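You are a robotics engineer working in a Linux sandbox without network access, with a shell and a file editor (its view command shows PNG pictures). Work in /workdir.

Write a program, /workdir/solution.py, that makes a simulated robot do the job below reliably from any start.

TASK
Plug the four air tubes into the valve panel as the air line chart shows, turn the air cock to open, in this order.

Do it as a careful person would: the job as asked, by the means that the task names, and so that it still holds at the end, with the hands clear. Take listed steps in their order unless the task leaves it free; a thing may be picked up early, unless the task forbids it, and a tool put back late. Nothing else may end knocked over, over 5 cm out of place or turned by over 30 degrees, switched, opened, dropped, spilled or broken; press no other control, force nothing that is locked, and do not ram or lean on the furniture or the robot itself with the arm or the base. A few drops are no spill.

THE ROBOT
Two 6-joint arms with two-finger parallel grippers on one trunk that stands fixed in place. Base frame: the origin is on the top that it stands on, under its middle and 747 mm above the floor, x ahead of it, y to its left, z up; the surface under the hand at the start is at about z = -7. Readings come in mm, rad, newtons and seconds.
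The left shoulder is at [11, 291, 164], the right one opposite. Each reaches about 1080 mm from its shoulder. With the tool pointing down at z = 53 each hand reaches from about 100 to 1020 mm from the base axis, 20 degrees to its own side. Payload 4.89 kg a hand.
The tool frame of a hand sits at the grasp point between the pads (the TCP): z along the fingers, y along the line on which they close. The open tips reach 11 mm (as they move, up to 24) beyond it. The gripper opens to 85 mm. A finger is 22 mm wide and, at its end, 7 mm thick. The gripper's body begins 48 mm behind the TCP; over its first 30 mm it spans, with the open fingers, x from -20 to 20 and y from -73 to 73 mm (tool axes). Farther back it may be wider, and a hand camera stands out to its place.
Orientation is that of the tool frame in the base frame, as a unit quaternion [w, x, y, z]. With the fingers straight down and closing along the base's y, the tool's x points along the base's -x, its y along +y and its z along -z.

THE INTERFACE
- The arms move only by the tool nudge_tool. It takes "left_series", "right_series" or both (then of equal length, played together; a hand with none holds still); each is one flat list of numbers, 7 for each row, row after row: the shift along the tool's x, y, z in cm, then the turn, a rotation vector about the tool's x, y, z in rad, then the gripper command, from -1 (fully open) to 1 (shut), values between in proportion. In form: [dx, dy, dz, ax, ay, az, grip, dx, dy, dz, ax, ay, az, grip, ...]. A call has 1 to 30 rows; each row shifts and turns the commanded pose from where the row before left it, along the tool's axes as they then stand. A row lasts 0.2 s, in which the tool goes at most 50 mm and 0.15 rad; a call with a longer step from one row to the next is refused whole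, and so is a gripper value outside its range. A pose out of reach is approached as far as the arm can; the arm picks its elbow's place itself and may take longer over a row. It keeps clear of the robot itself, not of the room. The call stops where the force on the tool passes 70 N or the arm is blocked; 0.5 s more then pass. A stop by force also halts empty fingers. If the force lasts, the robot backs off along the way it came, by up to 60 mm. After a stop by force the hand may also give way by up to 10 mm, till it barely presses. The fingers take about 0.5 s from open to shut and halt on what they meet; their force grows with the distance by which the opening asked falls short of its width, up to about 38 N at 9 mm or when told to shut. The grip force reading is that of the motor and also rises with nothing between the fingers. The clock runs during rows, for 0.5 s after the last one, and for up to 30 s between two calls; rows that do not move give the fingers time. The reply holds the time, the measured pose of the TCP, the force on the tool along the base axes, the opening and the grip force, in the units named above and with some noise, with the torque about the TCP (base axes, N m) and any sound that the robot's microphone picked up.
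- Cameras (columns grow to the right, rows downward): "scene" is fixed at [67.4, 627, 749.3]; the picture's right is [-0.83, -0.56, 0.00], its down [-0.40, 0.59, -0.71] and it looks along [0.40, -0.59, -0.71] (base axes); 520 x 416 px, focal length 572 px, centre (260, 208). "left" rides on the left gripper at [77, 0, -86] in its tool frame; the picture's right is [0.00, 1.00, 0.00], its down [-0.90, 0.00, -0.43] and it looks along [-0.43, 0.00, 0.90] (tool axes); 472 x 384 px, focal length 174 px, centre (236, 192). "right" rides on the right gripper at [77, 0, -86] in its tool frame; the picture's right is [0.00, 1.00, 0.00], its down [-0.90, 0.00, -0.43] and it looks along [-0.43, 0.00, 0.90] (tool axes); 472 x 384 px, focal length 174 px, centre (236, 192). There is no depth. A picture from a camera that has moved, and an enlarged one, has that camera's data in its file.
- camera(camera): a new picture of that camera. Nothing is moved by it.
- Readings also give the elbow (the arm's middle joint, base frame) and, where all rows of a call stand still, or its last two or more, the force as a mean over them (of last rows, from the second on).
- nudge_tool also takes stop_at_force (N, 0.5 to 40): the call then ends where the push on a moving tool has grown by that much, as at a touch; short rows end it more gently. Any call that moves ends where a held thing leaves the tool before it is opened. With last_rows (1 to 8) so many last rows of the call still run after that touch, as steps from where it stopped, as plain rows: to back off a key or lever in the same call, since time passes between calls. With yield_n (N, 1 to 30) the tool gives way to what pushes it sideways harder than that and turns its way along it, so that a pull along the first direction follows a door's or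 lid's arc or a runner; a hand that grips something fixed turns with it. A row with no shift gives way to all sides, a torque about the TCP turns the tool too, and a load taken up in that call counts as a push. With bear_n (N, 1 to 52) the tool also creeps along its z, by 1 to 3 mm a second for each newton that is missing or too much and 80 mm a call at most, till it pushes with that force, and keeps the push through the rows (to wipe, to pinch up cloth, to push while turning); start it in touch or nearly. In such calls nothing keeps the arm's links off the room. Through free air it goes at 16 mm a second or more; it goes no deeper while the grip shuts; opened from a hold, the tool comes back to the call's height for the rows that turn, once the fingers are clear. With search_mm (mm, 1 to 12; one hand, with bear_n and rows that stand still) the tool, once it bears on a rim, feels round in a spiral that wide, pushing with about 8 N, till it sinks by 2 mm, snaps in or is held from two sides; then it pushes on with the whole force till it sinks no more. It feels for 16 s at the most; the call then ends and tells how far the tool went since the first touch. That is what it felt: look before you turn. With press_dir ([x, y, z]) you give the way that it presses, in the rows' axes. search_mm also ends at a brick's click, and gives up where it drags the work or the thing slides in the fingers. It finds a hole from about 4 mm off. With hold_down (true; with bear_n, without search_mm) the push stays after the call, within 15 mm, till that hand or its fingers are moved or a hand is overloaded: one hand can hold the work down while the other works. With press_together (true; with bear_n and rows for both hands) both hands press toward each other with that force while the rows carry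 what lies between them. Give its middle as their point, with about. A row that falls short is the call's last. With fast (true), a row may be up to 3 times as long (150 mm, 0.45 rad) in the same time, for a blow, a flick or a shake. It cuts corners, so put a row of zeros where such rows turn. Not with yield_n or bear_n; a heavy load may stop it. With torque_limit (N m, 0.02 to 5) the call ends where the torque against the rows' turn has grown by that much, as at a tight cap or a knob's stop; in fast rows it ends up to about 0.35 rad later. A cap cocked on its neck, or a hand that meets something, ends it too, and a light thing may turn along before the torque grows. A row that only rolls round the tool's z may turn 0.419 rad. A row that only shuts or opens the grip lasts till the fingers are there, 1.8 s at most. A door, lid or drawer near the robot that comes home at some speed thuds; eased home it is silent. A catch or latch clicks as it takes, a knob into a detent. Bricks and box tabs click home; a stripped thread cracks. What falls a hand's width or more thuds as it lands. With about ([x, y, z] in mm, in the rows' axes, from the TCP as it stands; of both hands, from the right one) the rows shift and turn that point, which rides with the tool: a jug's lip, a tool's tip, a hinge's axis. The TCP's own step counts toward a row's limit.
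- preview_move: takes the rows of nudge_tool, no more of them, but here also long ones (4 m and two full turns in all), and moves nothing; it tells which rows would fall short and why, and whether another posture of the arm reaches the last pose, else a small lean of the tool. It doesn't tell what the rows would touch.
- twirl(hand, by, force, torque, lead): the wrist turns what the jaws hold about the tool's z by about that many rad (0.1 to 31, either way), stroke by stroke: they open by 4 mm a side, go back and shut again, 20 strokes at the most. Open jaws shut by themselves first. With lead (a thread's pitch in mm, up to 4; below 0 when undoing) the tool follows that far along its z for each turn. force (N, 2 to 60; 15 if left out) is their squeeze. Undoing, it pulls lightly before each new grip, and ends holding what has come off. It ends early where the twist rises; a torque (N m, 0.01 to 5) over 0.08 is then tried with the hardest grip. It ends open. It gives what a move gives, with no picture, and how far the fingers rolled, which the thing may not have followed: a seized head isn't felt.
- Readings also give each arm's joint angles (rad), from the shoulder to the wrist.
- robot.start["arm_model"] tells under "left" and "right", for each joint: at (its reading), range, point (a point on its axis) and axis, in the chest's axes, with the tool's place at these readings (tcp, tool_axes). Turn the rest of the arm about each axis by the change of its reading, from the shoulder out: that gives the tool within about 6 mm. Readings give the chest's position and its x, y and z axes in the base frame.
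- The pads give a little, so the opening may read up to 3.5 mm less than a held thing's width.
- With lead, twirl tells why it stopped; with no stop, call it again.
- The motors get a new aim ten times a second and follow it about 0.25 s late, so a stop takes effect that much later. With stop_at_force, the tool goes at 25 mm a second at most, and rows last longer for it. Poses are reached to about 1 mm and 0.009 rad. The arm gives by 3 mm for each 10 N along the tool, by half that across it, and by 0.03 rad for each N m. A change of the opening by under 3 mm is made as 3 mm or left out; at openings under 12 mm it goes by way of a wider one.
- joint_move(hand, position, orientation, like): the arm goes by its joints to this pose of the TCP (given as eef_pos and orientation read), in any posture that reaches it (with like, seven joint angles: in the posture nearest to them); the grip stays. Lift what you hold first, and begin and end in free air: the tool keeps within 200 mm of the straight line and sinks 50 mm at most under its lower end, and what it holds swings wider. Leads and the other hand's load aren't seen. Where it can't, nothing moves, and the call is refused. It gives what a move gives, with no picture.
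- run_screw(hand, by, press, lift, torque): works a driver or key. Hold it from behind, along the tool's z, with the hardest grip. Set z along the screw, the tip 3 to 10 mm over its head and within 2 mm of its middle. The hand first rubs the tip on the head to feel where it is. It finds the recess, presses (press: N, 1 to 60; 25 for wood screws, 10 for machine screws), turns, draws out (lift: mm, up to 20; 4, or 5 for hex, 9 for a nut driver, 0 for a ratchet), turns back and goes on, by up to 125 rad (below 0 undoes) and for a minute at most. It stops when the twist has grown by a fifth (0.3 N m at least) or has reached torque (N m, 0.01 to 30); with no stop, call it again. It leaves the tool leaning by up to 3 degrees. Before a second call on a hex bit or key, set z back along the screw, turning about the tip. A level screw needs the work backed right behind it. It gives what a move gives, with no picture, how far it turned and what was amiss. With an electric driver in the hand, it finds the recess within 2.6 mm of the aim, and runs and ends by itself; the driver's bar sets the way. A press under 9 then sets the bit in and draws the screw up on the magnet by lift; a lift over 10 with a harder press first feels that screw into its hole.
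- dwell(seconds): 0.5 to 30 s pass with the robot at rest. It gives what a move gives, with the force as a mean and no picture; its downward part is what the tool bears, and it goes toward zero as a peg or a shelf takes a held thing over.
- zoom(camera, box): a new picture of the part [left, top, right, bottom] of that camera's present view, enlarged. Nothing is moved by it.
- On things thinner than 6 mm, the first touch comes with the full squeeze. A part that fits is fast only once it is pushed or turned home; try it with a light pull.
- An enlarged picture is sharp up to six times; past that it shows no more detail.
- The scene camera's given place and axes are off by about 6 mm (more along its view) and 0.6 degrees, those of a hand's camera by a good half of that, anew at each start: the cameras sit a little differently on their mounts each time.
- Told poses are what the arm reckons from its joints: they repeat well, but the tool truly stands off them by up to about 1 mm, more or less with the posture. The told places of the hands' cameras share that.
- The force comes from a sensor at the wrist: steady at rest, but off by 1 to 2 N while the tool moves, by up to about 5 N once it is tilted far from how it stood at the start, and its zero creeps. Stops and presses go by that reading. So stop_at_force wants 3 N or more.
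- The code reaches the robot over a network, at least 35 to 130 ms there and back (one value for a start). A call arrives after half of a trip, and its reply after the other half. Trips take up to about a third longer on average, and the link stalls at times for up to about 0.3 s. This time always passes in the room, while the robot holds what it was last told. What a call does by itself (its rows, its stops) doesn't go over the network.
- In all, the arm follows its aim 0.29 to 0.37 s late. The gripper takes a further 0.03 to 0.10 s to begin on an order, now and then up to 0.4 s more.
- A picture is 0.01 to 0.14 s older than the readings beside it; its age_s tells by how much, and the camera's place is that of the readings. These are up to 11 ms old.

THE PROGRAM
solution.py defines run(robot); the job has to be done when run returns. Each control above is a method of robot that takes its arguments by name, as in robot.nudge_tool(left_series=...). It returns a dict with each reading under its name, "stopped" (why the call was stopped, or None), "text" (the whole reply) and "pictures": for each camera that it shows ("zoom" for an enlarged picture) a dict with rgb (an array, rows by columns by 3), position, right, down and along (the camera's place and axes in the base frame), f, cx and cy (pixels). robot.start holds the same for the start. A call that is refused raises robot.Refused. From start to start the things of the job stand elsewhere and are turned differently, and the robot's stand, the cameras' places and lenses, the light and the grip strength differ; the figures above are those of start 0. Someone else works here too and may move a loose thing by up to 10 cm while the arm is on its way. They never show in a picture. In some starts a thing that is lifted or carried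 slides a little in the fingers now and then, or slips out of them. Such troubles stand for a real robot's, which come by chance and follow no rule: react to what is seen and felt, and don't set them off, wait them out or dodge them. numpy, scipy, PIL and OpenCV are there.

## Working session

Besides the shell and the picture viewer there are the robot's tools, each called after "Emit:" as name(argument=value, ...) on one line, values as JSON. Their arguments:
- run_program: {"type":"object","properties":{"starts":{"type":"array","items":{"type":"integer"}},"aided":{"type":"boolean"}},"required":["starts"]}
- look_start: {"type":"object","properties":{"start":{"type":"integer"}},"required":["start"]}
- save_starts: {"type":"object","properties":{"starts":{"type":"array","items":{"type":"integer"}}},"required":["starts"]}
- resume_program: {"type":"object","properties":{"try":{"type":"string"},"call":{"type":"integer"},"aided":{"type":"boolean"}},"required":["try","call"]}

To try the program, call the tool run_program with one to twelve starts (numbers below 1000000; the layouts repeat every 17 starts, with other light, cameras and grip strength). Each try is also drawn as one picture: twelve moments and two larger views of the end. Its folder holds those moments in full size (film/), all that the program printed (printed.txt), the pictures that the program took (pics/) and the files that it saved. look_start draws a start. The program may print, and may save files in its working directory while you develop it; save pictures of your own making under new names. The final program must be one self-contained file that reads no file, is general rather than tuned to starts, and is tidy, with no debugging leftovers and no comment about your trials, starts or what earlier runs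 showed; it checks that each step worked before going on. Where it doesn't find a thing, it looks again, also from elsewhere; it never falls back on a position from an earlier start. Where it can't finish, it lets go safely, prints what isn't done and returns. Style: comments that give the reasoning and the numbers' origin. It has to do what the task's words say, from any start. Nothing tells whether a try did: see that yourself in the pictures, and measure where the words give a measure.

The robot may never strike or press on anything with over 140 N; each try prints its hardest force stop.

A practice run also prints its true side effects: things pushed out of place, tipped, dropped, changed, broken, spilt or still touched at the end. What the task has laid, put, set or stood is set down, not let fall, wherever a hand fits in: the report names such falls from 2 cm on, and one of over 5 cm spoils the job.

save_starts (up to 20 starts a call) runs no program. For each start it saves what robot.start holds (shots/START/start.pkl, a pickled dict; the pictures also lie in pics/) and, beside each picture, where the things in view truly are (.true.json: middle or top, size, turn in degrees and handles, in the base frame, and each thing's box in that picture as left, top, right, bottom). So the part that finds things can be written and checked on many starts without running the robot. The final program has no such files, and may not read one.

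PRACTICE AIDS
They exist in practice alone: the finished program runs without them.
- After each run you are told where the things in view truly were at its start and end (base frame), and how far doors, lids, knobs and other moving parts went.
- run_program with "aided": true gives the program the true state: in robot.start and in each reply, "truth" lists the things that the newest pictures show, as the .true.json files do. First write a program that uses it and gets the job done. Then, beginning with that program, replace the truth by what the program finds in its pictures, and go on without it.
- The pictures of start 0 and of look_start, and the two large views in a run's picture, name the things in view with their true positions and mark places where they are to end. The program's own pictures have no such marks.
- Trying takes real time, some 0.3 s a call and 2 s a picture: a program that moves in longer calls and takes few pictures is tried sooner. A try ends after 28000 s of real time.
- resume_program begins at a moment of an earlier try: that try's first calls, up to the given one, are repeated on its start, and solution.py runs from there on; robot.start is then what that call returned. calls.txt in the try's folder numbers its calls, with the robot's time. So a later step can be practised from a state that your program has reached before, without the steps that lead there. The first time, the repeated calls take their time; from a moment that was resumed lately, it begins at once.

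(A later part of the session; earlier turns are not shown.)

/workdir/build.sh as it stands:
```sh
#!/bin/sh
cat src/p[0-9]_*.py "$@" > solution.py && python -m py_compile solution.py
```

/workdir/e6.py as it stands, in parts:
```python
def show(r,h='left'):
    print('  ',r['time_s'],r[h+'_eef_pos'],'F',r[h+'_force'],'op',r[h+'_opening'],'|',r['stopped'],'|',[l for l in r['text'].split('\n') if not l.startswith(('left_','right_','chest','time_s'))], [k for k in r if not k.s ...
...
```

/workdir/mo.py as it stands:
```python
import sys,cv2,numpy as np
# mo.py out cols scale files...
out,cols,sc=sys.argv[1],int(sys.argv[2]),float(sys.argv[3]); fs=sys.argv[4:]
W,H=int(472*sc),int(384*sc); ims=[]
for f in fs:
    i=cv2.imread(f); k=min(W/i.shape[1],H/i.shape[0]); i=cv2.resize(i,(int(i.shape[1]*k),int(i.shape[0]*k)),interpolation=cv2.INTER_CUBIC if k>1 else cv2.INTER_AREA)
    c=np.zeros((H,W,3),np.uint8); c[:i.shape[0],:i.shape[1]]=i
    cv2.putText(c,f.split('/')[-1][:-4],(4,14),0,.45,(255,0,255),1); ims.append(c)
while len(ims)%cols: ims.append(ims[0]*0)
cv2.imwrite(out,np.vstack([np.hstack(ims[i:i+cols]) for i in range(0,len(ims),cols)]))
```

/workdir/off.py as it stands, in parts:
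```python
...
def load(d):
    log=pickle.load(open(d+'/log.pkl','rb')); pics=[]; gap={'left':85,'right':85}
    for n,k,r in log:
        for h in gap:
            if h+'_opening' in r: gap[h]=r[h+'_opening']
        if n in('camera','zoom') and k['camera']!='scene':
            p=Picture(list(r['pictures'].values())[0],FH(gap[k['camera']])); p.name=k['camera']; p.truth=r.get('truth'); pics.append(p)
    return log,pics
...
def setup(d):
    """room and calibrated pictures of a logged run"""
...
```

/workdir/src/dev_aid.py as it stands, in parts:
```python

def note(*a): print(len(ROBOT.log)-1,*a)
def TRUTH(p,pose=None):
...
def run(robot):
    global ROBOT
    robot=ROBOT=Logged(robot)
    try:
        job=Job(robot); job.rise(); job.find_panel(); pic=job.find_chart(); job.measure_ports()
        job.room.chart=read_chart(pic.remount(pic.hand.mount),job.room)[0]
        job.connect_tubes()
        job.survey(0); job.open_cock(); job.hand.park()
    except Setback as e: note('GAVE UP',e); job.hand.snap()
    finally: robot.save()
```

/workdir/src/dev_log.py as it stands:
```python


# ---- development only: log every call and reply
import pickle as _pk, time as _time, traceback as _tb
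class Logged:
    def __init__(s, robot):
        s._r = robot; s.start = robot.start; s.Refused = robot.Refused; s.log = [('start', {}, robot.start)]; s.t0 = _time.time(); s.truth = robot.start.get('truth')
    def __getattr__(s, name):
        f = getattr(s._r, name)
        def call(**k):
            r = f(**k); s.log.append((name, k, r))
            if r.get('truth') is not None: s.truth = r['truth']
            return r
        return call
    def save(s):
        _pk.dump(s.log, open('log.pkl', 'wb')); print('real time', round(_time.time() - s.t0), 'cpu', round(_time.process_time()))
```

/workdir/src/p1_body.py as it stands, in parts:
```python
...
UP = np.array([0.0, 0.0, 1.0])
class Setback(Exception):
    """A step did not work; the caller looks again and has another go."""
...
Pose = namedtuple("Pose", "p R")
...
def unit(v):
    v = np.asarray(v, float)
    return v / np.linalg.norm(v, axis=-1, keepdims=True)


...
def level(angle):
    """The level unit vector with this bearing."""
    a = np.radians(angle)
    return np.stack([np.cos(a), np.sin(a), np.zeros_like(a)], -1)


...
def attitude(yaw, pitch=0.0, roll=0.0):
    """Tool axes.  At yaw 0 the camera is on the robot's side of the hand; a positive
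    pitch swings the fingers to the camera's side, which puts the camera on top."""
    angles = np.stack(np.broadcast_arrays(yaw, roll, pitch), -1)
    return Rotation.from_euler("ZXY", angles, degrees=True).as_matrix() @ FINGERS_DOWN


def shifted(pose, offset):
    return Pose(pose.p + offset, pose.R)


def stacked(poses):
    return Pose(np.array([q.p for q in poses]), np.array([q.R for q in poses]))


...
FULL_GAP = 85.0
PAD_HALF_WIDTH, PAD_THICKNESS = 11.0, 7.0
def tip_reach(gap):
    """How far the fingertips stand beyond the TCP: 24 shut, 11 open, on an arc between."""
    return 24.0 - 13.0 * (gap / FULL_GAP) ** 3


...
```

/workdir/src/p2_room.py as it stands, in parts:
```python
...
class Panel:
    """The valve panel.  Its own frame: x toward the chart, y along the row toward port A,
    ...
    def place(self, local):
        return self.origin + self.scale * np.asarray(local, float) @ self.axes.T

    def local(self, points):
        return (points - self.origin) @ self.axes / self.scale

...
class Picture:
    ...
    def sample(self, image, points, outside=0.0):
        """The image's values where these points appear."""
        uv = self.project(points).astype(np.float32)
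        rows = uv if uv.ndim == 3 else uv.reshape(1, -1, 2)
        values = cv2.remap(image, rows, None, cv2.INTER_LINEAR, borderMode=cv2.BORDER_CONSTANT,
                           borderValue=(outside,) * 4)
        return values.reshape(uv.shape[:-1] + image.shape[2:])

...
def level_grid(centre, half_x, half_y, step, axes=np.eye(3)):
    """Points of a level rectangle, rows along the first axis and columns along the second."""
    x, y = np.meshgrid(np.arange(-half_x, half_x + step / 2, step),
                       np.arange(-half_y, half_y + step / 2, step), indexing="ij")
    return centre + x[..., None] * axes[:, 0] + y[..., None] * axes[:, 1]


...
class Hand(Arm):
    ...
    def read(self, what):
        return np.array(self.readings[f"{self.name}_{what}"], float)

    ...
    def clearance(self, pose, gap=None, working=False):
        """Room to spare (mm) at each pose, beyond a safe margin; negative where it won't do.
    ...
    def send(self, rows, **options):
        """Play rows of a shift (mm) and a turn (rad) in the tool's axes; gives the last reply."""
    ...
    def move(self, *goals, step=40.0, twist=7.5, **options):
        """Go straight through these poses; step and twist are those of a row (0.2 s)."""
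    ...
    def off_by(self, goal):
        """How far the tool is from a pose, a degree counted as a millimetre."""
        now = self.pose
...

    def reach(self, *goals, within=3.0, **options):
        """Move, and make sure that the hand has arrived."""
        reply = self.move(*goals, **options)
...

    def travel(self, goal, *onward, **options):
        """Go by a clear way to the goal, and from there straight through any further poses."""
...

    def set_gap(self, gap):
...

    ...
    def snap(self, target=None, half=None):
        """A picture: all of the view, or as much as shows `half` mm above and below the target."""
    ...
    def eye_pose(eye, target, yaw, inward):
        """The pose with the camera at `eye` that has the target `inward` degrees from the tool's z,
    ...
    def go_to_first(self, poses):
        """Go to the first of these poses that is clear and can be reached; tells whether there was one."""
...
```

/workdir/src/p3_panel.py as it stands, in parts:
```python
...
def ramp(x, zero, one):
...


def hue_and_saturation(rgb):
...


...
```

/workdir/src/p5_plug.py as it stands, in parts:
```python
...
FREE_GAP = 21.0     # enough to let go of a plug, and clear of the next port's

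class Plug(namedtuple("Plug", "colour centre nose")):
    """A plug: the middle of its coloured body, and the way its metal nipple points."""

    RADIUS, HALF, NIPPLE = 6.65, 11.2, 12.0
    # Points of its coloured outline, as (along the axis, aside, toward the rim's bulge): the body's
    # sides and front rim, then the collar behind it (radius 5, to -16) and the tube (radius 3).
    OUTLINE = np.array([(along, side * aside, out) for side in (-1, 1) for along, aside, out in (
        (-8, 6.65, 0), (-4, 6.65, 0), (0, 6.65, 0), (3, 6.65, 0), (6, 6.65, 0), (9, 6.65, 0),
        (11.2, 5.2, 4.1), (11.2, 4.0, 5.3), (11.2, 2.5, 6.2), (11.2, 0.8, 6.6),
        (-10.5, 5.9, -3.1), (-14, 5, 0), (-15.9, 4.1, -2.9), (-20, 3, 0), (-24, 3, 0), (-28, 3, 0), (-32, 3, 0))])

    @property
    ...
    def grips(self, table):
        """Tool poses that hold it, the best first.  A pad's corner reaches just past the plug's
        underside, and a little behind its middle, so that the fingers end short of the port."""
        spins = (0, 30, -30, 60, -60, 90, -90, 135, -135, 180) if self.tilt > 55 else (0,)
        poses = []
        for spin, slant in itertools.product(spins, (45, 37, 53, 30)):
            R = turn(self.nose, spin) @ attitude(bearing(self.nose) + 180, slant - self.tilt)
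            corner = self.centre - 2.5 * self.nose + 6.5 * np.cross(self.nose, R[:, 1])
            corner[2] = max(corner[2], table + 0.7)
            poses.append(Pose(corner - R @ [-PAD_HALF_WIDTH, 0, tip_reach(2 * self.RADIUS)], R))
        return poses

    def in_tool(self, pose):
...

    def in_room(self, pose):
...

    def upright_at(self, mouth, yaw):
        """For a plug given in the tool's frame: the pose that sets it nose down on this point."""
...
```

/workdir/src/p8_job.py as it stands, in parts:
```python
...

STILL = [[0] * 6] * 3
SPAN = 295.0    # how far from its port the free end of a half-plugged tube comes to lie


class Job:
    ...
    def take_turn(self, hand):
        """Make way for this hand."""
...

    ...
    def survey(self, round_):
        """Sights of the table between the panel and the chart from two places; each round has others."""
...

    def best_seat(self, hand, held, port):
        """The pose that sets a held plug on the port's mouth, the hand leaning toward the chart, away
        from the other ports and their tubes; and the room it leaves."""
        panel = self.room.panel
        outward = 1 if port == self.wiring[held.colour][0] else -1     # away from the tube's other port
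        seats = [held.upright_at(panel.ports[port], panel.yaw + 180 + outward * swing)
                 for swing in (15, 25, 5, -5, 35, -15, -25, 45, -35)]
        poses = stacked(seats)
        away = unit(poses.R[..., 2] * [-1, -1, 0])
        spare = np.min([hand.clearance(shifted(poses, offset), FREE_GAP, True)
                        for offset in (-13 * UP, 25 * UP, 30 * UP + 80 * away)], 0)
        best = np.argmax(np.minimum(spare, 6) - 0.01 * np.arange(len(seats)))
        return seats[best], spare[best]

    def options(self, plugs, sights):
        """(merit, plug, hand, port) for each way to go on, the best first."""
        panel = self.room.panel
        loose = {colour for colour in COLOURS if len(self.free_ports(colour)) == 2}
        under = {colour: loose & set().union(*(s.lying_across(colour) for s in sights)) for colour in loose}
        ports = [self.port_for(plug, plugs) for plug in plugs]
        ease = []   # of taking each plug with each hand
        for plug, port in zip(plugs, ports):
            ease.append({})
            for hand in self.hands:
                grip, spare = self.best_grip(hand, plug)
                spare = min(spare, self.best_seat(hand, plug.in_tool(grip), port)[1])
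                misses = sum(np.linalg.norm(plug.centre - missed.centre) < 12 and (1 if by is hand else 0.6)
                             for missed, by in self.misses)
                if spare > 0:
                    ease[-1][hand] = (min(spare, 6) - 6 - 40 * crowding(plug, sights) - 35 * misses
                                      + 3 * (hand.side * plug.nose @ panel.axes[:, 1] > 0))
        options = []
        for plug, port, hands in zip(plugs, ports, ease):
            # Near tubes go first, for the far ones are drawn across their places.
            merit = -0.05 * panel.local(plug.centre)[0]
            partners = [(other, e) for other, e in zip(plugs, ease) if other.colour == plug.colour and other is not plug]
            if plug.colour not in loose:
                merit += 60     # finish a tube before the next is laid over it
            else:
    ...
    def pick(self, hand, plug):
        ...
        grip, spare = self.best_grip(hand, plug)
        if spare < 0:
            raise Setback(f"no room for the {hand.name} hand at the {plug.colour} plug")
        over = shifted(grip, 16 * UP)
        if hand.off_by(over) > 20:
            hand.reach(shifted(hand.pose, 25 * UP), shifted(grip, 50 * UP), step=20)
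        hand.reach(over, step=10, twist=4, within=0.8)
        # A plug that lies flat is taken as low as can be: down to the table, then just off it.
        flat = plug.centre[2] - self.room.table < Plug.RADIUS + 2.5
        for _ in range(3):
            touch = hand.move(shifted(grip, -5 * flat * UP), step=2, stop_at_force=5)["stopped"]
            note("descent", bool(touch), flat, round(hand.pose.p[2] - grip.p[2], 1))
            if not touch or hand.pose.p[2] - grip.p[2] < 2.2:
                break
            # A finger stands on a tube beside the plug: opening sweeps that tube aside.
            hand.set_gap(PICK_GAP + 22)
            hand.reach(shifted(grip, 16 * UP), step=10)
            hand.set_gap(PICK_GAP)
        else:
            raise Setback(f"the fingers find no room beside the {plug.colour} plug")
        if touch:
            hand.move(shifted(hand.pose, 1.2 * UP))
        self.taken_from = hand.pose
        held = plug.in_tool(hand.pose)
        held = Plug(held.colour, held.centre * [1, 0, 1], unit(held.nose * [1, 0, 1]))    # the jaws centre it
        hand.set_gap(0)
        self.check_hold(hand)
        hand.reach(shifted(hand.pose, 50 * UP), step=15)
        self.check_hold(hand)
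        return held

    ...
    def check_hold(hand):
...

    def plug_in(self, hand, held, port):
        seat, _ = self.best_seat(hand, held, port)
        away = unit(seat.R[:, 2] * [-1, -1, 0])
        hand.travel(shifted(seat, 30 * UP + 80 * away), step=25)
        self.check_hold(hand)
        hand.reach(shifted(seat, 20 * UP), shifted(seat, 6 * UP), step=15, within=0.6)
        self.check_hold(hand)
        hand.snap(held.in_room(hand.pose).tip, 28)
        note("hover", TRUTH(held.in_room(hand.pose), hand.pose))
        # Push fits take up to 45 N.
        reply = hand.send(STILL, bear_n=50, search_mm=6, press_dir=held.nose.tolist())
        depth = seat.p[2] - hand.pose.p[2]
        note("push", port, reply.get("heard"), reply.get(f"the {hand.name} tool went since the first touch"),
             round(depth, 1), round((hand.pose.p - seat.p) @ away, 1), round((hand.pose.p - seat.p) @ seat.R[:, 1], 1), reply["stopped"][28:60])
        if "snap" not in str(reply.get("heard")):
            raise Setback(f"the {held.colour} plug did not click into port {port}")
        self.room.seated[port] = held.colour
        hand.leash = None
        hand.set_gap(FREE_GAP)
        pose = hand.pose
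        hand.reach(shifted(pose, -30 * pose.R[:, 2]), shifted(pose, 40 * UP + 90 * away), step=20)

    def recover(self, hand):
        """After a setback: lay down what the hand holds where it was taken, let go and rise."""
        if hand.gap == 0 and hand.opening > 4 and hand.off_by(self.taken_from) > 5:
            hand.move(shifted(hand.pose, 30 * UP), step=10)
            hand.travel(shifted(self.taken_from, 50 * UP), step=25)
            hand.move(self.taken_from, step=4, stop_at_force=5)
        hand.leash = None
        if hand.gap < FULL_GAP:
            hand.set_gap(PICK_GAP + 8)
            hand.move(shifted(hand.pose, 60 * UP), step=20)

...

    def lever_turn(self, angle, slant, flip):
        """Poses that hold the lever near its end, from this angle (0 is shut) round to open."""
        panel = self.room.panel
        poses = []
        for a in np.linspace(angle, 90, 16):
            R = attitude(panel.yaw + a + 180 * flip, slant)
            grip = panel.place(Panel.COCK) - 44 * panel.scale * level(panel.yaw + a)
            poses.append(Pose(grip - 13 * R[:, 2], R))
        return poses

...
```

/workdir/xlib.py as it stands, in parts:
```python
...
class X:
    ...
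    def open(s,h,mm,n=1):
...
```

Emit:
run_program(starts=[0,9], aided=true)

```text
start 0: the program ran to its end; ended at 420 s after 230 calls; force stops 0; side effects: none; picture: runs/011_start0/film.png
truly, at the start (base frame, mm): blue air tube middle [402.0, 107.0, -2.0]; blue air plug middle [392.0, 307.0, -1.0], turned 7.0 degrees; blue air plug middle [370.0, -90.0, 0.0], turned -177.0 degrees; yellow air tube middle [404.0, -102.0, -3.0]; yellow air plug middle [399.0, 96.0, -1.0], turned -147.0 degrees; yellow air plug middle [457.0, -292.0, -1.0], turned 18.0 degrees; red air tube middle [457.0, 65.0, -3.0]; red air plug middle [491.0, 262.0, -1.0], turned 162.0 degrees; red air plug middle [458.0, -134.0, -1.0], turned -6.0 degrees; green air tube middle [492.0, -2.0, -3.0]; green air plug middle [490.0, 199.0, -1.0], turned 175.0 degrees; green air plug middle [498.0, -202.0, -1.0], turned -8.0 degrees; air cock middle [263.0, -228.0, 37.0], turned to 0.0 degrees (shut 0.0, open 90.0); air line chart middle [630.0, 104.0, 118.0], turned -95.0 degrees
truly, at the end (base frame, mm): blue air tube middle [246.0, 15.0, 152.0]; blue air plug middle [236.0, 99.0, 52.0], turned -157.0 degrees; blue air plug middle [252.0, -67.0, 51.0], turned 83.0 degrees; yellow air tube middle [245.0, 148.0, 152.0]; yellow air plug middle [243.0, 234.0, 51.0], turned 94.0 degrees; yellow air plug middle [237.0, 65.0, 52.0], turned -7.0 degrees; red air tube middle [246.0, -57.0, 151.0]; red air plug middle [238.0, 30.0, 52.0], turned -172.0 degrees; red air plug middle [255.0, -138.0, 51.0], turned 103.0 degrees; green air tube middle [241.0, 80.0, 152.0]; green air plug middle [245.0, 162.0, 51.0], turned 96.0 degrees; green air plug middle [239.0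, -4.0, 51.0], turned -14.0 degrees; air cock middle [292.0, -256.0, 37.0], turned to 89.4 degrees (shut 0.0, open 90.0)
truly, parts that move: air cock turns from 0 (shut) to 90 (open) degrees: 0 at the start, 0 to 89.4 on the way, 89.4 at the end
0, 4), ('y', 164, 40, 2), ('g', 257, -259, 0), ('g', 260, 143, 1)]
79 next green -10 right 4
83 close 0.98 [ 1.1  1.3 -0.6] 0.0 err 0.9 dz 0.2 ang 3
85 descent True True -2.0
91 hover true-model away -0.3 side -0.4 up -0.5 tilt 3 nose.away 3
92 push 4 snap [1.7, -0.3, -11.6] 18.0 1.4 -0.6 ): it sank and bears again, or i
100 seen [('b', 132, -140, 3), ('b', 166, 256, 0), ('y', 212, -349, 0), ('y', 164, 40, 2), ('g', 177, 164, 45)]
100 next green 54 left B
105 close 0.91 [ 1.6  0.3 -2.6] 0.01 err 1.1 dz -1.1 ang 0
107 descent False False 0.1
113 hover true-model away -0.0 side -0.6 up -1.2 tilt 2 nose.away 4
114 push B snap [1.5, 0.9, -10.7] 15.1 1.4 -0.5 : it sank and bears again, or is
122 seen [('b', 135, -140, 3), ('b', 168, 255, 8), ('y', 167, 38, 2), ('y', 214, -349, -2)]
122 next blue -34 left 1
126 close 1.0 [-1.2  1.   0.4] 0.0 err 1.5 dz -0.9 ang 2
128 descent True True -1.3
135 hover true-model away -0.6 side -0.7 up -1.1 tilt 2 nose.away 3
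136 push 1 snap [2.6, 0.8, -13.3] 16.6 2.4 0.3 : it sank and bears again, or is
144 seen [('b', 120, -223, 34), ('y', 167, 38, 1), ('y', 214, -349, 6)]
144 next blue 57 right C
149 close 0.96 [-1.2  0.7 -2.3] 0.0 err 0.7 dz -0.6 ang 0
151 descent False False 0.2
156 hover true-model away -1.3 side 0.1 up -1.6 tilt 0 nose.away 0
157 push C snap [2.5, -0.9, -14.9] 18.5 3.0 0.3 ): it sank and bears again, or i
165 seen [('y', 212, -349, -4), ('y', 164, 40, 0)]
165 next yellow -9 right 2
169 close 1.0 [ 1.3  1.1 -0.9] 0.0 err 0.9 dz 0.5 ang 3
171 descent True True -2.1
178 hover true-model away 0.4 side -0.0 up -1.4 tilt 2 nose.away 0
179 push 2 snap [1.5, -0.7, -13.7] 17.8 1.4 -0.1 ): it sank and bears again, or i
187 seen [('y', 163, 232, 48)]
187 next yellow 55 left A
192 close 0.93 [ 1.3 -0.6 -1.8] 0.0 err 0.5 dz -0.2 ang 2
195 descent False False 0.7
201 hover true-model away 1.3 side -0.3 up -0.6 tilt 2 nose.away 4
202 push A snap [1.3, 0.5, -13.7] 17.5 1.4 -0.3 : it sank and bears again, or is
210 cock 0 [ -4. -24.  -4.  -4.  -4. -25.  -4. -15.  -8. -25.  -8. -16. -28. -28.
  -4.  -4. -27. -27. -35. -35.]
219 lever 9.5 [  0.7 -20.1   1.8] 5.063759448034497
220 turn 14.8 [-7.3  0.7  2.2] [-0.07  0.29 -1.09] 6.0 None None
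221 turn 13.3 [-21.   -0.1   3. ] [-0.09  0.16 -0.76] 3.1 None None
222 turn 10.9 [-24.3 -16.7  -0.1] [-0.23  0.31 -0.81] 4.0 None None
223 turn 10.0 [-18.8 -25.6  -4.6] [-0.48  0.42 -0.79] 3.0 None None
224 turn 9.5 [-14.4 -28.1  -8.8] [-0.65  0.38 -0.61] 1.3 None None
real time 411 cpu 28

start 9: the program ran to its end; ended at 187 s after 100 calls; force stops 1, the hardest at 78 N; side effects: blue tube is still touched; picture: runs/011_start9/film.png
truly, at the start (base frame, mm): blue air tube middle [393.0, -70.0, -4.0]; blue air plug middle [327.0, 102.0, -2.0], turned -121.0 degrees; blue air plug middle [387.0, -264.0, -2.0], turned -24.0 degrees; yellow air tube middle [336.0, 40.0, -5.0]; yellow air plug middle [334.0, 242.0, -3.0], turned -173.0 degrees; yellow air plug middle [315.0, -161.0, -3.0], turned -6.0 degrees; red air tube middle [377.0, 149.0, -5.0]; red air plug middle [310.0, 338.0, -3.0], turned -154.0 degrees; red air plug middle [411.0, -50.0, -3.0], turned 5.0 degrees; green air tube middle [424.0, 55.0, -5.0]; green air plug middle [424.0, 256.0, -3.0], turned -9.0 degrees; green air plug middle [468.0, -140.0, -3.0], turned -160.0 degrees; air cock middle [264.0, -253.0, 37.0], turned to 0.0 degrees (shut 0.0, open 90.0); air line chart middle [575.0, 117.0, 125.0], turned -76.0 degrees
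truly, at the end (base frame, mm): blue air tube middle [239.0, 53.0, 97.0]; blue air plug middle [182.0, 82.0, 52.0], turned 93.0 degrees; blue air plug middle [226.0, -87.0, 52.0], turned 35.0 degrees; yellow air tube middle [336.0, 40.0, -5.0]; yellow air plug middle [333.0, 242.0, -2.0], turned -174.0 degrees; yellow air plug middle [314.0, -161.0, -2.0], turned -4.0 degrees; red air tube middle [377.0, 149.0, -5.0]; red air plug middle [310.0, 338.0, -3.0], turned -154.0 degrees; red air plug middle [411.0, -50.0, -3.0], turned 5.0 degrees; green air tube middle [424.0, 55.0, -5.0]; green air plug middle [424.0, 256.0, -3.0], turned -9.0 degrees; green air plug middle [468.0, -140.0, -3.0], turned -160.0 degrees; air cock middle [264.0, -253.0, 37.0], turned to 0.0 degrees (shut 0.0, open 90.0); air line chart middle [575.0, 117.0, 125.0], turned -76.0 degrees
truly, parts that move: air cock turns from 0 (shut) to 90 (open) degrees: 0 at the start, 0 to 0 on the way, 0 at the end
27 ports 36 0.36 0.15 1.0263440803717392
33 seen [('b', 135, -312, 3), ('b', 145, 43, 11), ('y', 174, 174, 1), ('y', 84, -200, 1), ('r', 169, 271, -5), ('r', 195, -111, 0), ('g', 233, -208, 2), ('g', 262, 172, 1)]
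33 next blue -7 right C
37 close 0.99 [ 0.5  0.7 -1.2] 0.0 err 1.3 dz 0.2 ang 1
40 descent True True -1.9
46 hover true-model away 0.1 side -0.0 up -1.4 tilt 2 nose.away 3
47 push C snap [2.0, -0.6, -13.4] 15.7 2.2 0.7 ): it sank and bears again, or i
55 seen [('b', 96, 132, 18), ('y', 173, 174, 2), ('y', 83, -200, 5), ('r', 169, 271, 0), ('r', 196, -111, 1), ('g', 233, -208, 2), ('g', 262, 172, 0)]
55 next blue 58 left 1
60 close 0.98 [ 1.9  0.7 -2. ] 0.0 err 0.8 dz -0.5 ang 0
63 descent False True -4.0
68 hover true-model away 0.2 side -0.4 up -0.8 tilt 1 nose.away 2
69 push 1 None [1.8, 1.9, -9.2] 11.4 2.7 -0.5 : it sank and bears again, or is
69 SETBACK the blue plug did not click into port 1
80 seen [('b', 94, 137, 23), ('y', 173, 174, 1), ('y', 83, -199, -15), ('r', 196, -111, -2), ('r', 169, 270, 4), ('g', 232, -208, 2), ('g', 262, 171, 0)]
80 next blue 34 right 1
85 close 0.98 [ 1.8  0.6 -4. ] 0.0 err 1.0 dz 0.6 ang 2
87 descent False False 0.2
94 hover true-model away 3.1 side -1.6 up -3.0 tilt 1 nose.away -47
95 push 1 snap [1.3, 0.9, -13.2] 15.8 1.4 0.1 ): it sank and bears again, or i
99 GAVE UP the right hand did not arrive: stopped in row 5 (right hand): the force on the tool passed its limit at 78 N (the readings are from after the stop); the commanded pose is now the measured one
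real time 208 cpu 14
```

View /workdir/runs/011_start0/film.png

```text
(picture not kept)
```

```bash
cd /workdir && python mo.py v/a.png 4 1 $(ls runs/011_start0/pics/*.png | tail -5) $(ls runs/011_start9/pics/*.png | tail -15 | sed -n '5,7p;12,15p'); python - <<'E'
import pickle
log=pickle.load(open('/workdir/runs/011_start9/log.pkl','rb'))
for i in list(range(62,72))+list(range(94,100)):
    n,k,r=log[i]; h='left' if i<80 else 'right'
    print(i,n,{a:(len(b)//7 if 'series' in a else b) for a,b in k.items() if a!='press_dir'},r.get(h+'_eef_pos'),r.get(h+'_force'),r.get(h+'_opening'),r.get('heard'),[(t['centre'],t['tilt']) for t in r.get('truth',[]) if t['name']=='blue air plug'])
E
```

```text
62 nudge_tool {'left_series': 1} [264.5, 175.2, 36.9] [0.4, 0.2, -0.2] 18.3 None [([264.0, 184.0, -1.0], 73), ([226.0, -88.0, 52.0], 2)]
63 nudge_tool {'left_series': 11, 'stop_at_force': 5} [263.2, 173.8, 17.2] [0.6, 0.7, 1.4] 18.3 None [([264.0, 184.0, -1.0], 73), ([226.0, -88.0, 52.0], 2)]
64 nudge_tool {'left_series': 1} [263.1, 173.5, 17.3] [-0.2, 1.5, 4.0] 13.9 None [([263.0, 184.0, -1.0], 74), ([226.0, -88.0, 52.0], 2)]
65 nudge_tool {'left_series': 4} [263.0, 173.7, 67.1] [0.7, 0.8, -1.0] 13.9 None [([263.0, 184.0, 49.0], 74), ([226.0, -88.0, 52.0], 2)]
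66 nudge_tool {'left_series': 13} [265.3, 122.2, 108.2] [1.1, 0.0, 1.6] 13.9 None [([252.0, 116.0, 93.0], 0), ([226.0, -88.0, 52.0], 2)]
67 nudge_tool {'left_series': 7} [193.6, 87.8, 85.0] [0.9, 0.2, 2.5] 13.9 None [([180.0, 82.0, 70.0], 1), ([226.0, -88.0, 52.0], 1)]
68 zoom {'camera': 'left', 'box': [189, 164, 275, 234]} None None None None [([181.0, 82.0, 70.0], 1), ([226.0, -88.0, 52.0], 1)]
69 nudge_tool {'left_series': 3, 'bear_n': 50, 'search_mm': 6} [196.0, 89.3, 67.5] [0.7, 0.5, 3.9] 13.9 None [([182.0, 82.0, 54.0], 4), ([226.0, -88.0, 52.0], 1)]
70 nudge_tool {'left_series': 3} [195.9, 89.2, 97.6] [0.8, -0.2, 2.1] 13.9 None [([182.0, 81.0, 84.0], 3), ([226.0, -88.0, 52.0], 1)]
71 nudge_tool {'left_series': 14} [263.2, 173.4, 67.9] [0.6, 0.4, -0.7] 13.9 None [([263.0, 184.0, 49.0], 76), ([226.0, -88.0, 52.0], 1)]
94 zoom {'camera': 'right', 'box': [192, 167, 281, 239]} None None None None [([181.0, 82.0, 70.0], 1), ([226.0, -87.0, 52.0], 2)]
95 nudge_tool {'right_series': 3, 'bear_n': 50, 'search_mm': 6} [198.8, 90.0, 63.9] [-0.3, 0.0, 1.4] 13.9 snap [([181.0, 81.0, 52.0], 2), ([226.0, -87.0, 52.0], 2)]
96 nudge_tool {'right_series': 1} [198.8, 89.9, 64.0] [-0.4, -0.3, 0.1] 20.9 None [([181.0, 81.0, 52.0], 2), ([226.0, -87.0, 52.0], 2)]
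97 nudge_tool {'right_series': 6} [277.8, 126.7, 103.4] [-7.1, -8.6, 0.3] 20.9 None [([182.0, 81.0, 52.0], 3), ([226.0, -87.0, 52.0], 3)]
98 nudge_tool {'right_series': 1} [279.6, 128.9, 104.1] [-7.4, -8.9, 0.8] 20.9 None [([182.0, 81.0, 52.0], 3), ([226.0, -87.0, 52.0], 3)]
99 nudge_tool {'right_series': 27} [266.0, 112.8, 124.6] [-9.7, -10.4, -3.8] 74.5 None [([182.0, 82.0, 52.0], 4), ([226.0, -87.0, 52.0], 3)]
```

View /workdir/v/a.png

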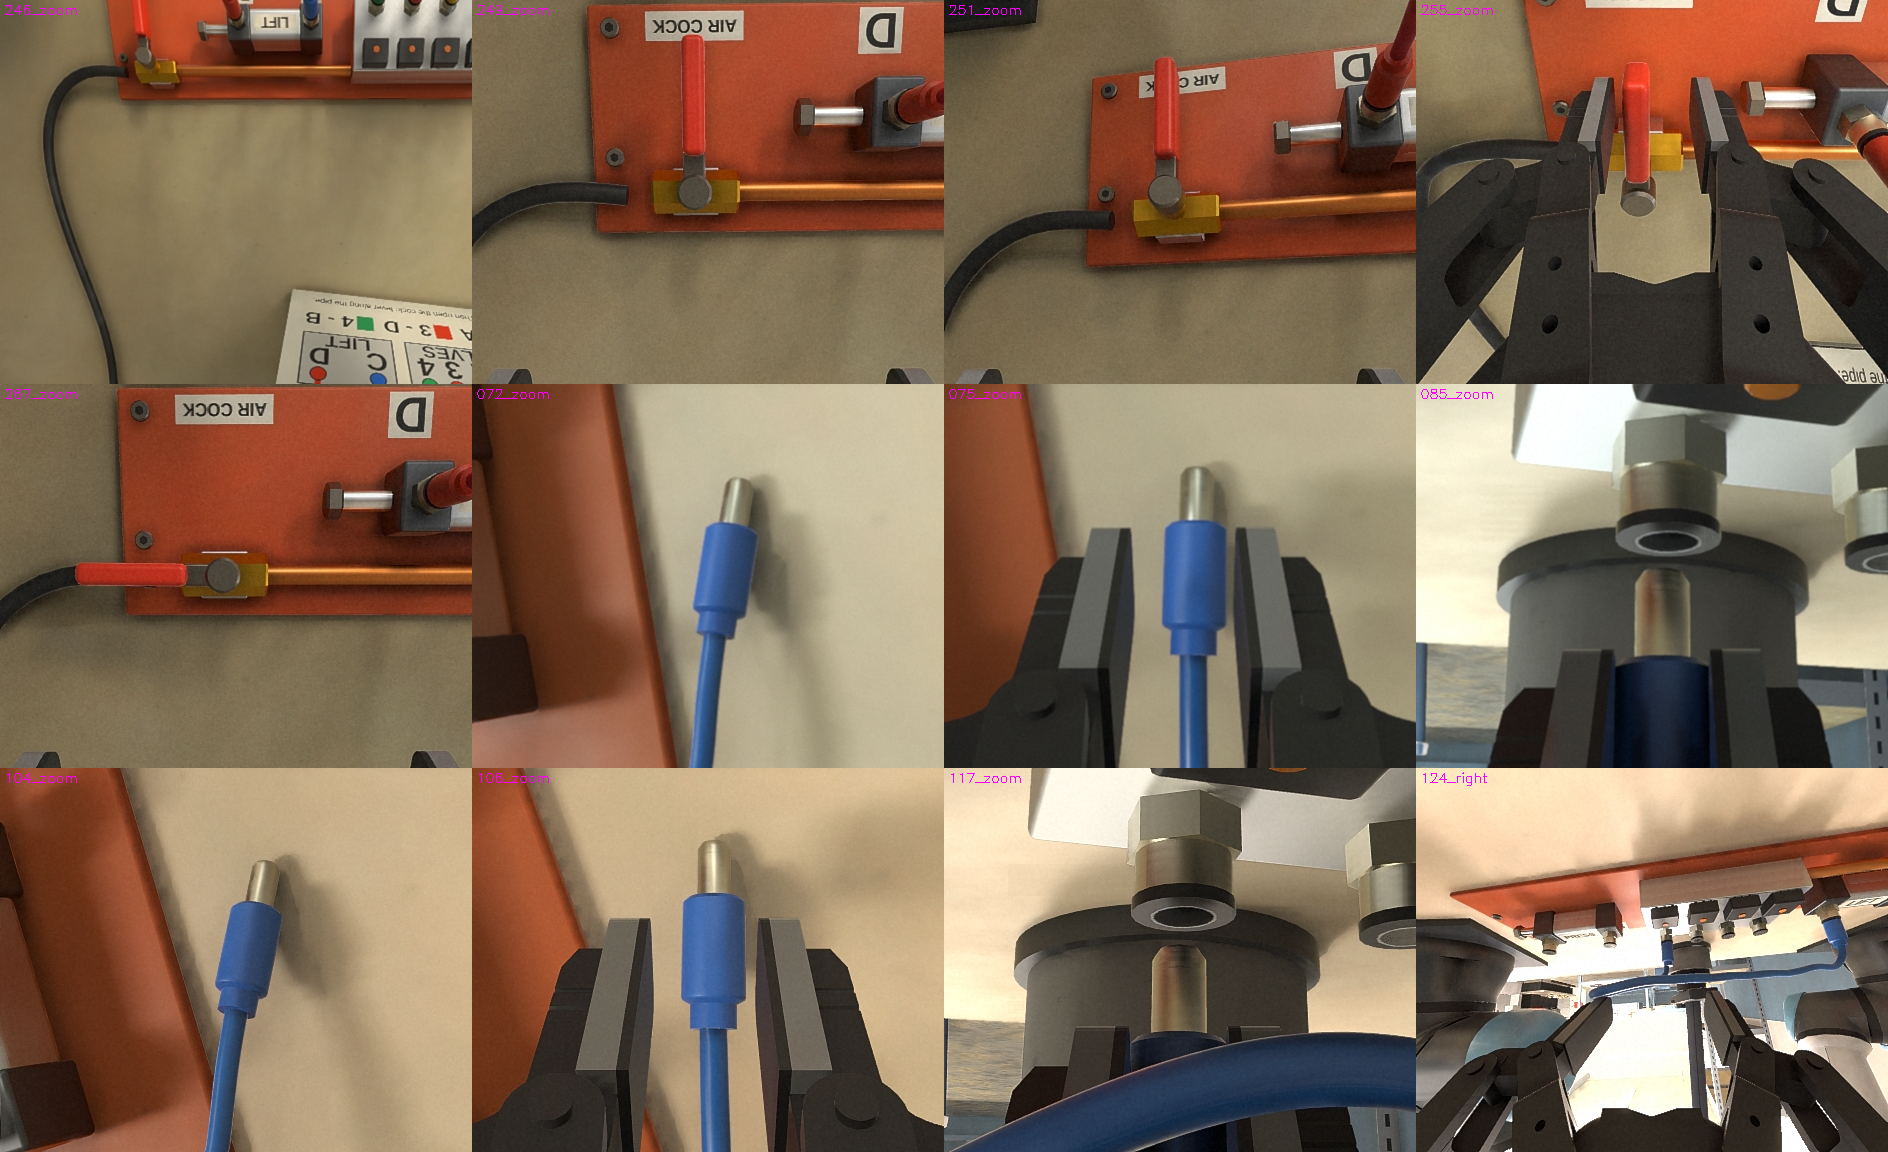

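```bash
cd /workdir && cat > src/p7_cock.py <<'E'


# --------------------------------------------------------------------------- finding the air cock

def find_cock(picture, panel):
    """From a picture taken right above it: the cock's axis, at the lever's height, and the
    lever's angle (0 is shut, across the pipe; 90 is open).  None if they don't show."""
    step = 0.4
    grid = level_grid(panel.place(Panel.COCK) + 5 * UP, 22, 22, step)
    # The head of the axis is a grey disc, 14 across, amid brass and orange.
    grey = ramp(picture.sample(hue_and_saturation(picture.rgb)[1], grid, 1.0), 0.6, 0.4).astype(np.float32)
    radius = np.linalg.norm(level_grid(np.zeros(3), 10, 10, step), axis=-1)
    disc, around = radius < 6.5, (radius > 7.5) & (radius < 10)
    match = cv2.matchTemplate(grey, (disc / disc.sum() - around / around.sum()).astype(np.float32), cv2.TM_CCORR)
    if match.max() < 0.4:
        return None
    head = grid[tuple(np.add(np.unravel_index(match.argmax(), match.shape), len(radius) // 2))]
    # The red sleeve differs little from the plate, but does so along both of its straight edges.
    angles = np.arange(-15, 105.1, 0.5)
    way, across = level(panel.yaw + 180 + angles)[:, None], level(panel.yaw + 270 + angles)[:, None]
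    middle = head + way * np.linspace(*Panel.LEVER, 24)[:, None]
    rgb = cv2.GaussianBlur(picture.rgb.astype(np.float32), (0, 0), 1.0)
    edges = []
    for side in (-1, 1):
        inner, outer = (picture.sample(rgb, middle + side * aside * across) for aside in (3.3, 6.2))
        edges.append(np.linalg.norm(inner - outer, axis=-1) / np.linalg.norm(inner + outer + 1, axis=-1))
    score = ndimage.uniform_filter1d(np.minimum(np.minimum(*edges), 0.08).mean(1), 5)
    if score.max() < 0.035:
        return None
    best = score > 0.9 * score.max()
    return head - 5 * UP, float(np.median(angles[best]))
E
cat > t_cock.py <<'E'
from off import *
for d in sys.argv[1:]:
    log,pics,room,k=setup(d); T=[t for r in log for t in r[2].get('truth',[]) if t['name']=='air cock']
    piv=np.array(T[0]['pivot']); print(d,'model err',room.panel.local(room.panel.place(Panel.COCK))-room.panel.local(piv))
    for p in pics[k:]:
        if np.linalg.norm((p.at-piv)[:2])<25 and p.f>300:
            r=find_cock(p,room.panel); print(r and ((r[0]-piv).round(1),r[1]),[t['now'] for t in p.truth if t['name']=='air cock'])
E
python t_cock.py runs/011_start0
```

```text
runs/011_start0 model err [-0.83329696  5.88264613  1.00831699]
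(array([-0.2,  0.5,  1. ]), 0.0) [0.0]
(array([0.2, 0.5, 1. ]), 89.5) [89.4]
```

```bash
cd /workdir && python - <<'E'
s=open('src/p8_job.py').read()
def rep(a,b,cnt=1):
    global s
    assert s.count(a)>=1,a
    s=s.replace(a,b)
def cut(a,b,new):
    global s
    i=s.index(a); j=s.index(b,i) if b else len(s); s=s[:i]+new+s[j:]
cut("    def best_seat(","    def options(",'''    def best_seat(self, hand, held, port, grip):
        """The pose that sets a held plug on the port's mouth, the hand leaning toward the chart, away
        from the other ports and their tubes; the room it leaves; and how far the hand turns to it."""
        panel = self.room.panel
        outward = 1 if port == self.wiring[held.colour][0] else -1     # away from the tube's other port
        seats = [held.upright_at(panel.ports[port], panel.yaw + 180 + outward * swing)
                 for swing in (15, 25, 5, -5, 35, -15, -25, 45, -35)]
        poses = stacked(seats)
        away = unit(poses.R[..., 2] * [-1, -1, 0])
        spare = np.min([hand.clearance(shifted(poses, offset), FREE_GAP, True)
                        for offset in (-13 * UP, 25 * UP, 30 * UP + 80 * away)], 0)
        # Turning the long way round would wind the tube about the fingers.
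        turns = np.abs([hand.angles(seat)[0] - hand.angles(grip)[0] for seat in seats])
        spare = np.minimum(spare, 175 - turns)
        best = np.argmax(np.minimum(spare, 6) - 0.01 * np.arange(len(seats)))
        return seats[best], spare[best], turns[best]

''')
rep('''                spare = min(spare, self.best_seat(hand, plug.in_tool(grip), port)[1])
''','''                _, spare_there, turns = self.best_seat(hand, plug.in_tool(grip), port, grip)
                spare = min(spare, spare_there)
''')
rep('''                                      + 3 * (hand.side * plug.nose @ panel.axes[:, 1] > 0))''','''                                      - 0.3 * max(0, turns - 110) + 3 * (hand.side * plug.nose @ panel.axes[:, 1] > 0))''')
rep('''        flat = plug.centre[2] - self.room.table < Plug.RADIUS + 2.5
''','''        flat = (grip.p + grip.R @ PAD_CORNER)[2] < self.room.table + 2
''')
rep('''        if touch:
            hand.move(shifted(hand.pose, 1.2 * UP))
''','''        if touch or flat:
            hand.move(shifted(hand.pose, 1.2 * UP) if touch else grip)
''')
cut("    def plug_in(","    def recover(",'''    def push_home(self, hand, held, seat):
        """Feel for the bore and push; tells whether the plug clicked in."""
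        # Push fits take up to 45 N, but much less keeps the plug from sliding in the fingers.
        for force, search in ((32, 6), (52, 2)):
            reply = hand.send(STILL, bear_n=force, search_mm=search, press_dir=held.nose.tolist())
            off = hand.pose.p - seat.p
            note("push", force, reply.get("heard"), reply.get(f"the {hand.name} tool went since the first touch"),
                 round(-off[2], 1), round(off @ unit(seat.R[:, 2] * [-1, -1, 0]), 1), round(off @ seat.R[:, 1], 1), (reply["stopped"] or "")[28:70])
            if "snap" in str(reply.get("heard")):
                return True
            if off[2] > -4:
                break
        return False

    def plug_in(self, hand, held, port):
        seat, _, _ = self.best_seat(hand, held, port, hand.pose)
        away = unit(seat.R[:, 2] * [-1, -1, 0])
        hand.travel(shifted(seat, 30 * UP + 80 * away), step=25)
        self.check_hold(hand)
        hand.reach(shifted(seat, 20 * UP), shifted(seat, 6 * UP), step=15, within=0.6)
        self.check_hold(hand)
        hand.snap(held.in_room(hand.pose).tip, 28)
        note("hover", TRUTH(held.in_room(hand.pose), hand.pose))
        if not self.push_home(hand, held, seat):
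            raise Setback(f"the {held.colour} plug did not click into port {port}")
        self.room.seated[port] = held.colour
        hand.leash = None
        hand.set_gap(FREE_GAP)
        pose = hand.pose
        hand.reach(shifted(pose, -30 * pose.R[:, 2]), shifted(pose, 40 * UP + 90 * away), step=20)

''')
cut("    def lever_turn(",None,'''    def see_cock(self, hand):
        """The cock's axis and its lever's angle."""
        panel = self.room.panel
        near = panel.place(Panel.COCK)
        hand.gap = FULL_GAP
        for height in (240, 300, 360):
            if hand.go_to_first(hand.eye_pose(near + height * UP, near, panel.yaw + yaw, inward)
                                for yaw in (45, 0, 90, 135, -45, 180, -90, -135) for inward in (12, 0)):
                found = find_cock(hand.snap(near, 85), panel)
                if found:
                    return found
        raise Setback("the air cock was not found")

    def lever_grip(self, axis, angle, flip, slant):
        """The pose that holds the lever amid its sleeve.  The fingers lean in the lever's plane."""
        way = self.room.panel.yaw + angle
        R = attitude(way + 180 * flip, slant * (1 - 2 * flip))
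        return Pose(axis - 45 * level(way) - 13 * R[:, 2], R)

    def best_lever_grip(self, axis, angle):
        """The hand, and its way of holding the lever, with room all the way round."""
        ways = list(itertools.product((0, 15, 30, -15, 42), self.hands[::-1], (0, 1)))
        spare = []
        for slant, hand, flip in ways:
            poses = [self.lever_grip(axis, a, flip, slant) for a in np.linspace(angle, 93, 12)]
            sweep = abs(hand.angles(poses[-1])[0] - hand.angles(poses[0])[0])
            poses += [shifted(poses[i], 60 * UP) for i in (0, -1)]
            spare.append(min(hand.clearance(stacked(poses), LEVER_GAP, True).min(), 150 - sweep))
        best = np.argmax(np.minimum(spare, 6) - 0.01 * np.arange(len(ways)))
        note("cock", best, np.round(spare))
        if spare[best] < -2:
            raise Setback("neither hand has room to turn the air cock")
        return ways[best]

    def open_cock(self):
        _, hand, _ = self.best_lever_grip(self.room.panel.place(Panel.COCK), 0)
        axis, angle = self.see_cock(self.take_turn(hand))
        if angle < OPEN_ENOUGH:
            slant, hand, flip = self.best_lever_grip(axis, angle)
            grip = self.lever_grip(axis, angle, flip, slant)
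            self.take_turn(hand).gap = LEVER_GAP
            hand.travel(shifted(grip, 60 * UP), shifted(grip, 30 * UP))
            hand.reach(grip, step=5, stop_at_force=8)
            hand.set_gap(0)
            note("lever", hand.opening, hand.read("force"), hand.off_by(grip))
            if not 7 < hand.opening < 12:
                raise Setback("the fingers did not close on the lever")
            # The arm gives under a stiff lever, so it is led a little past its stop at 90.
            for low, high in ((angle, max(angle, 80)), (max(angle, 80), 93)):
                r = hand.move(*(self.lever_grip(axis, a, flip, slant) for a in np.linspace(low, high, int((high - low) / 4) + 2)[1:]))
                note("turn", hand.opening, hand.read("force"), hand.read("torque"), r["stopped"], r.get("heard"))
                if r["stopped"]:
                    break
            hand.set_gap(LEVER_GAP)
            hand.reach(shifted(hand.pose, 60 * UP), step=20)
            angle = self.see_cock(hand)[1]
        note("angle", angle)
        if angle < OPEN_ENOUGH:
            raise Setback(f"the air cock stands at {angle:.0f} of 90 degrees")
''')
rep("STILL = [[0] * 6] * 3","STILL = [[0] * 6] * 3\nLEVER_GAP = 26.0    # 8 mm to spare on each side of the lever\nOPEN_ENOUGH = 86.0  # its angle is read to about a degree")
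open('src/p8_job.py','w').write(s)
s=open('src/p5_plug.py').read()
rep("corner - R @ [-PAD_HALF_WIDTH, 0, tip_reach(2 * self.RADIUS)]","corner - R @ PAD_CORNER")
rep("\n\n\nclass Plug(","\nPAD_CORNER = np.array([-PAD_HALF_WIDTH, 0, tip_reach(13)])     # the lowest, as the hand leans to pick\n\n\nclass Plug(")
open('src/p5_plug.py','w').write(s)
s=open('src/dev_aid.py').read()
rep("def note(*a): print(len(ROBOT.log)-1,*a)","def note(*a): open('notes.txt','a').write(' '.join(map(str,(len(ROBOT.log)-1,*a)))+'\\n')")
rep("job.survey(0); job.open_cock()","job.open_cock()")
rep("note('GAVE UP',e);","note('GAVE UP',e); print('GAVE UP',e);")
open('src/dev_aid.py','w').write(s)
E
./build.sh src/dev_log.py src/dev_aid.py
cat > rep.py <<'E'
import sys,glob,re
# rep.py prefix [full]
for d in sorted(glob.glob(f'runs/{sys.argv[1]}*'),key=lambda d:int(d.split('start')[-1])):
    try: L=open(d+'/notes.txt').read().split('\n')
    except: print(d,'no notes'); continue
    print('==',d,' '.join(''.join([w[2][0],w[4][0].upper(),w[5]])+f'({w[3]})' for w in map(str.split,L) if len(w)>5 and w[1]=='next'))
    for i,l in enumerate(L):
        w=l.split()
        if len(w)<2: continue
        odd=(w[1] in('SETBACK','GAVE','angle','NOTE') or (w[1]=='push' and (w[3]!='snap' or w[2]!='32')) or (w[1]=='descent' and w[2]=='True' and float(w[4])>1)
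             or (w[1]=='close' and (float(w[2])<.85 or ('err' in w and float(w[w.index('err')+1])>2.5)))
             or (w[1]=='hover' and len(w)>9 and (max(abs(float(w[k])) for k in(4,6,8))>2.2 or int(w[10])>5)))
        if odd or len(sys.argv)>2: print('   ',l[:170])
E
```

```text
(no output)
```

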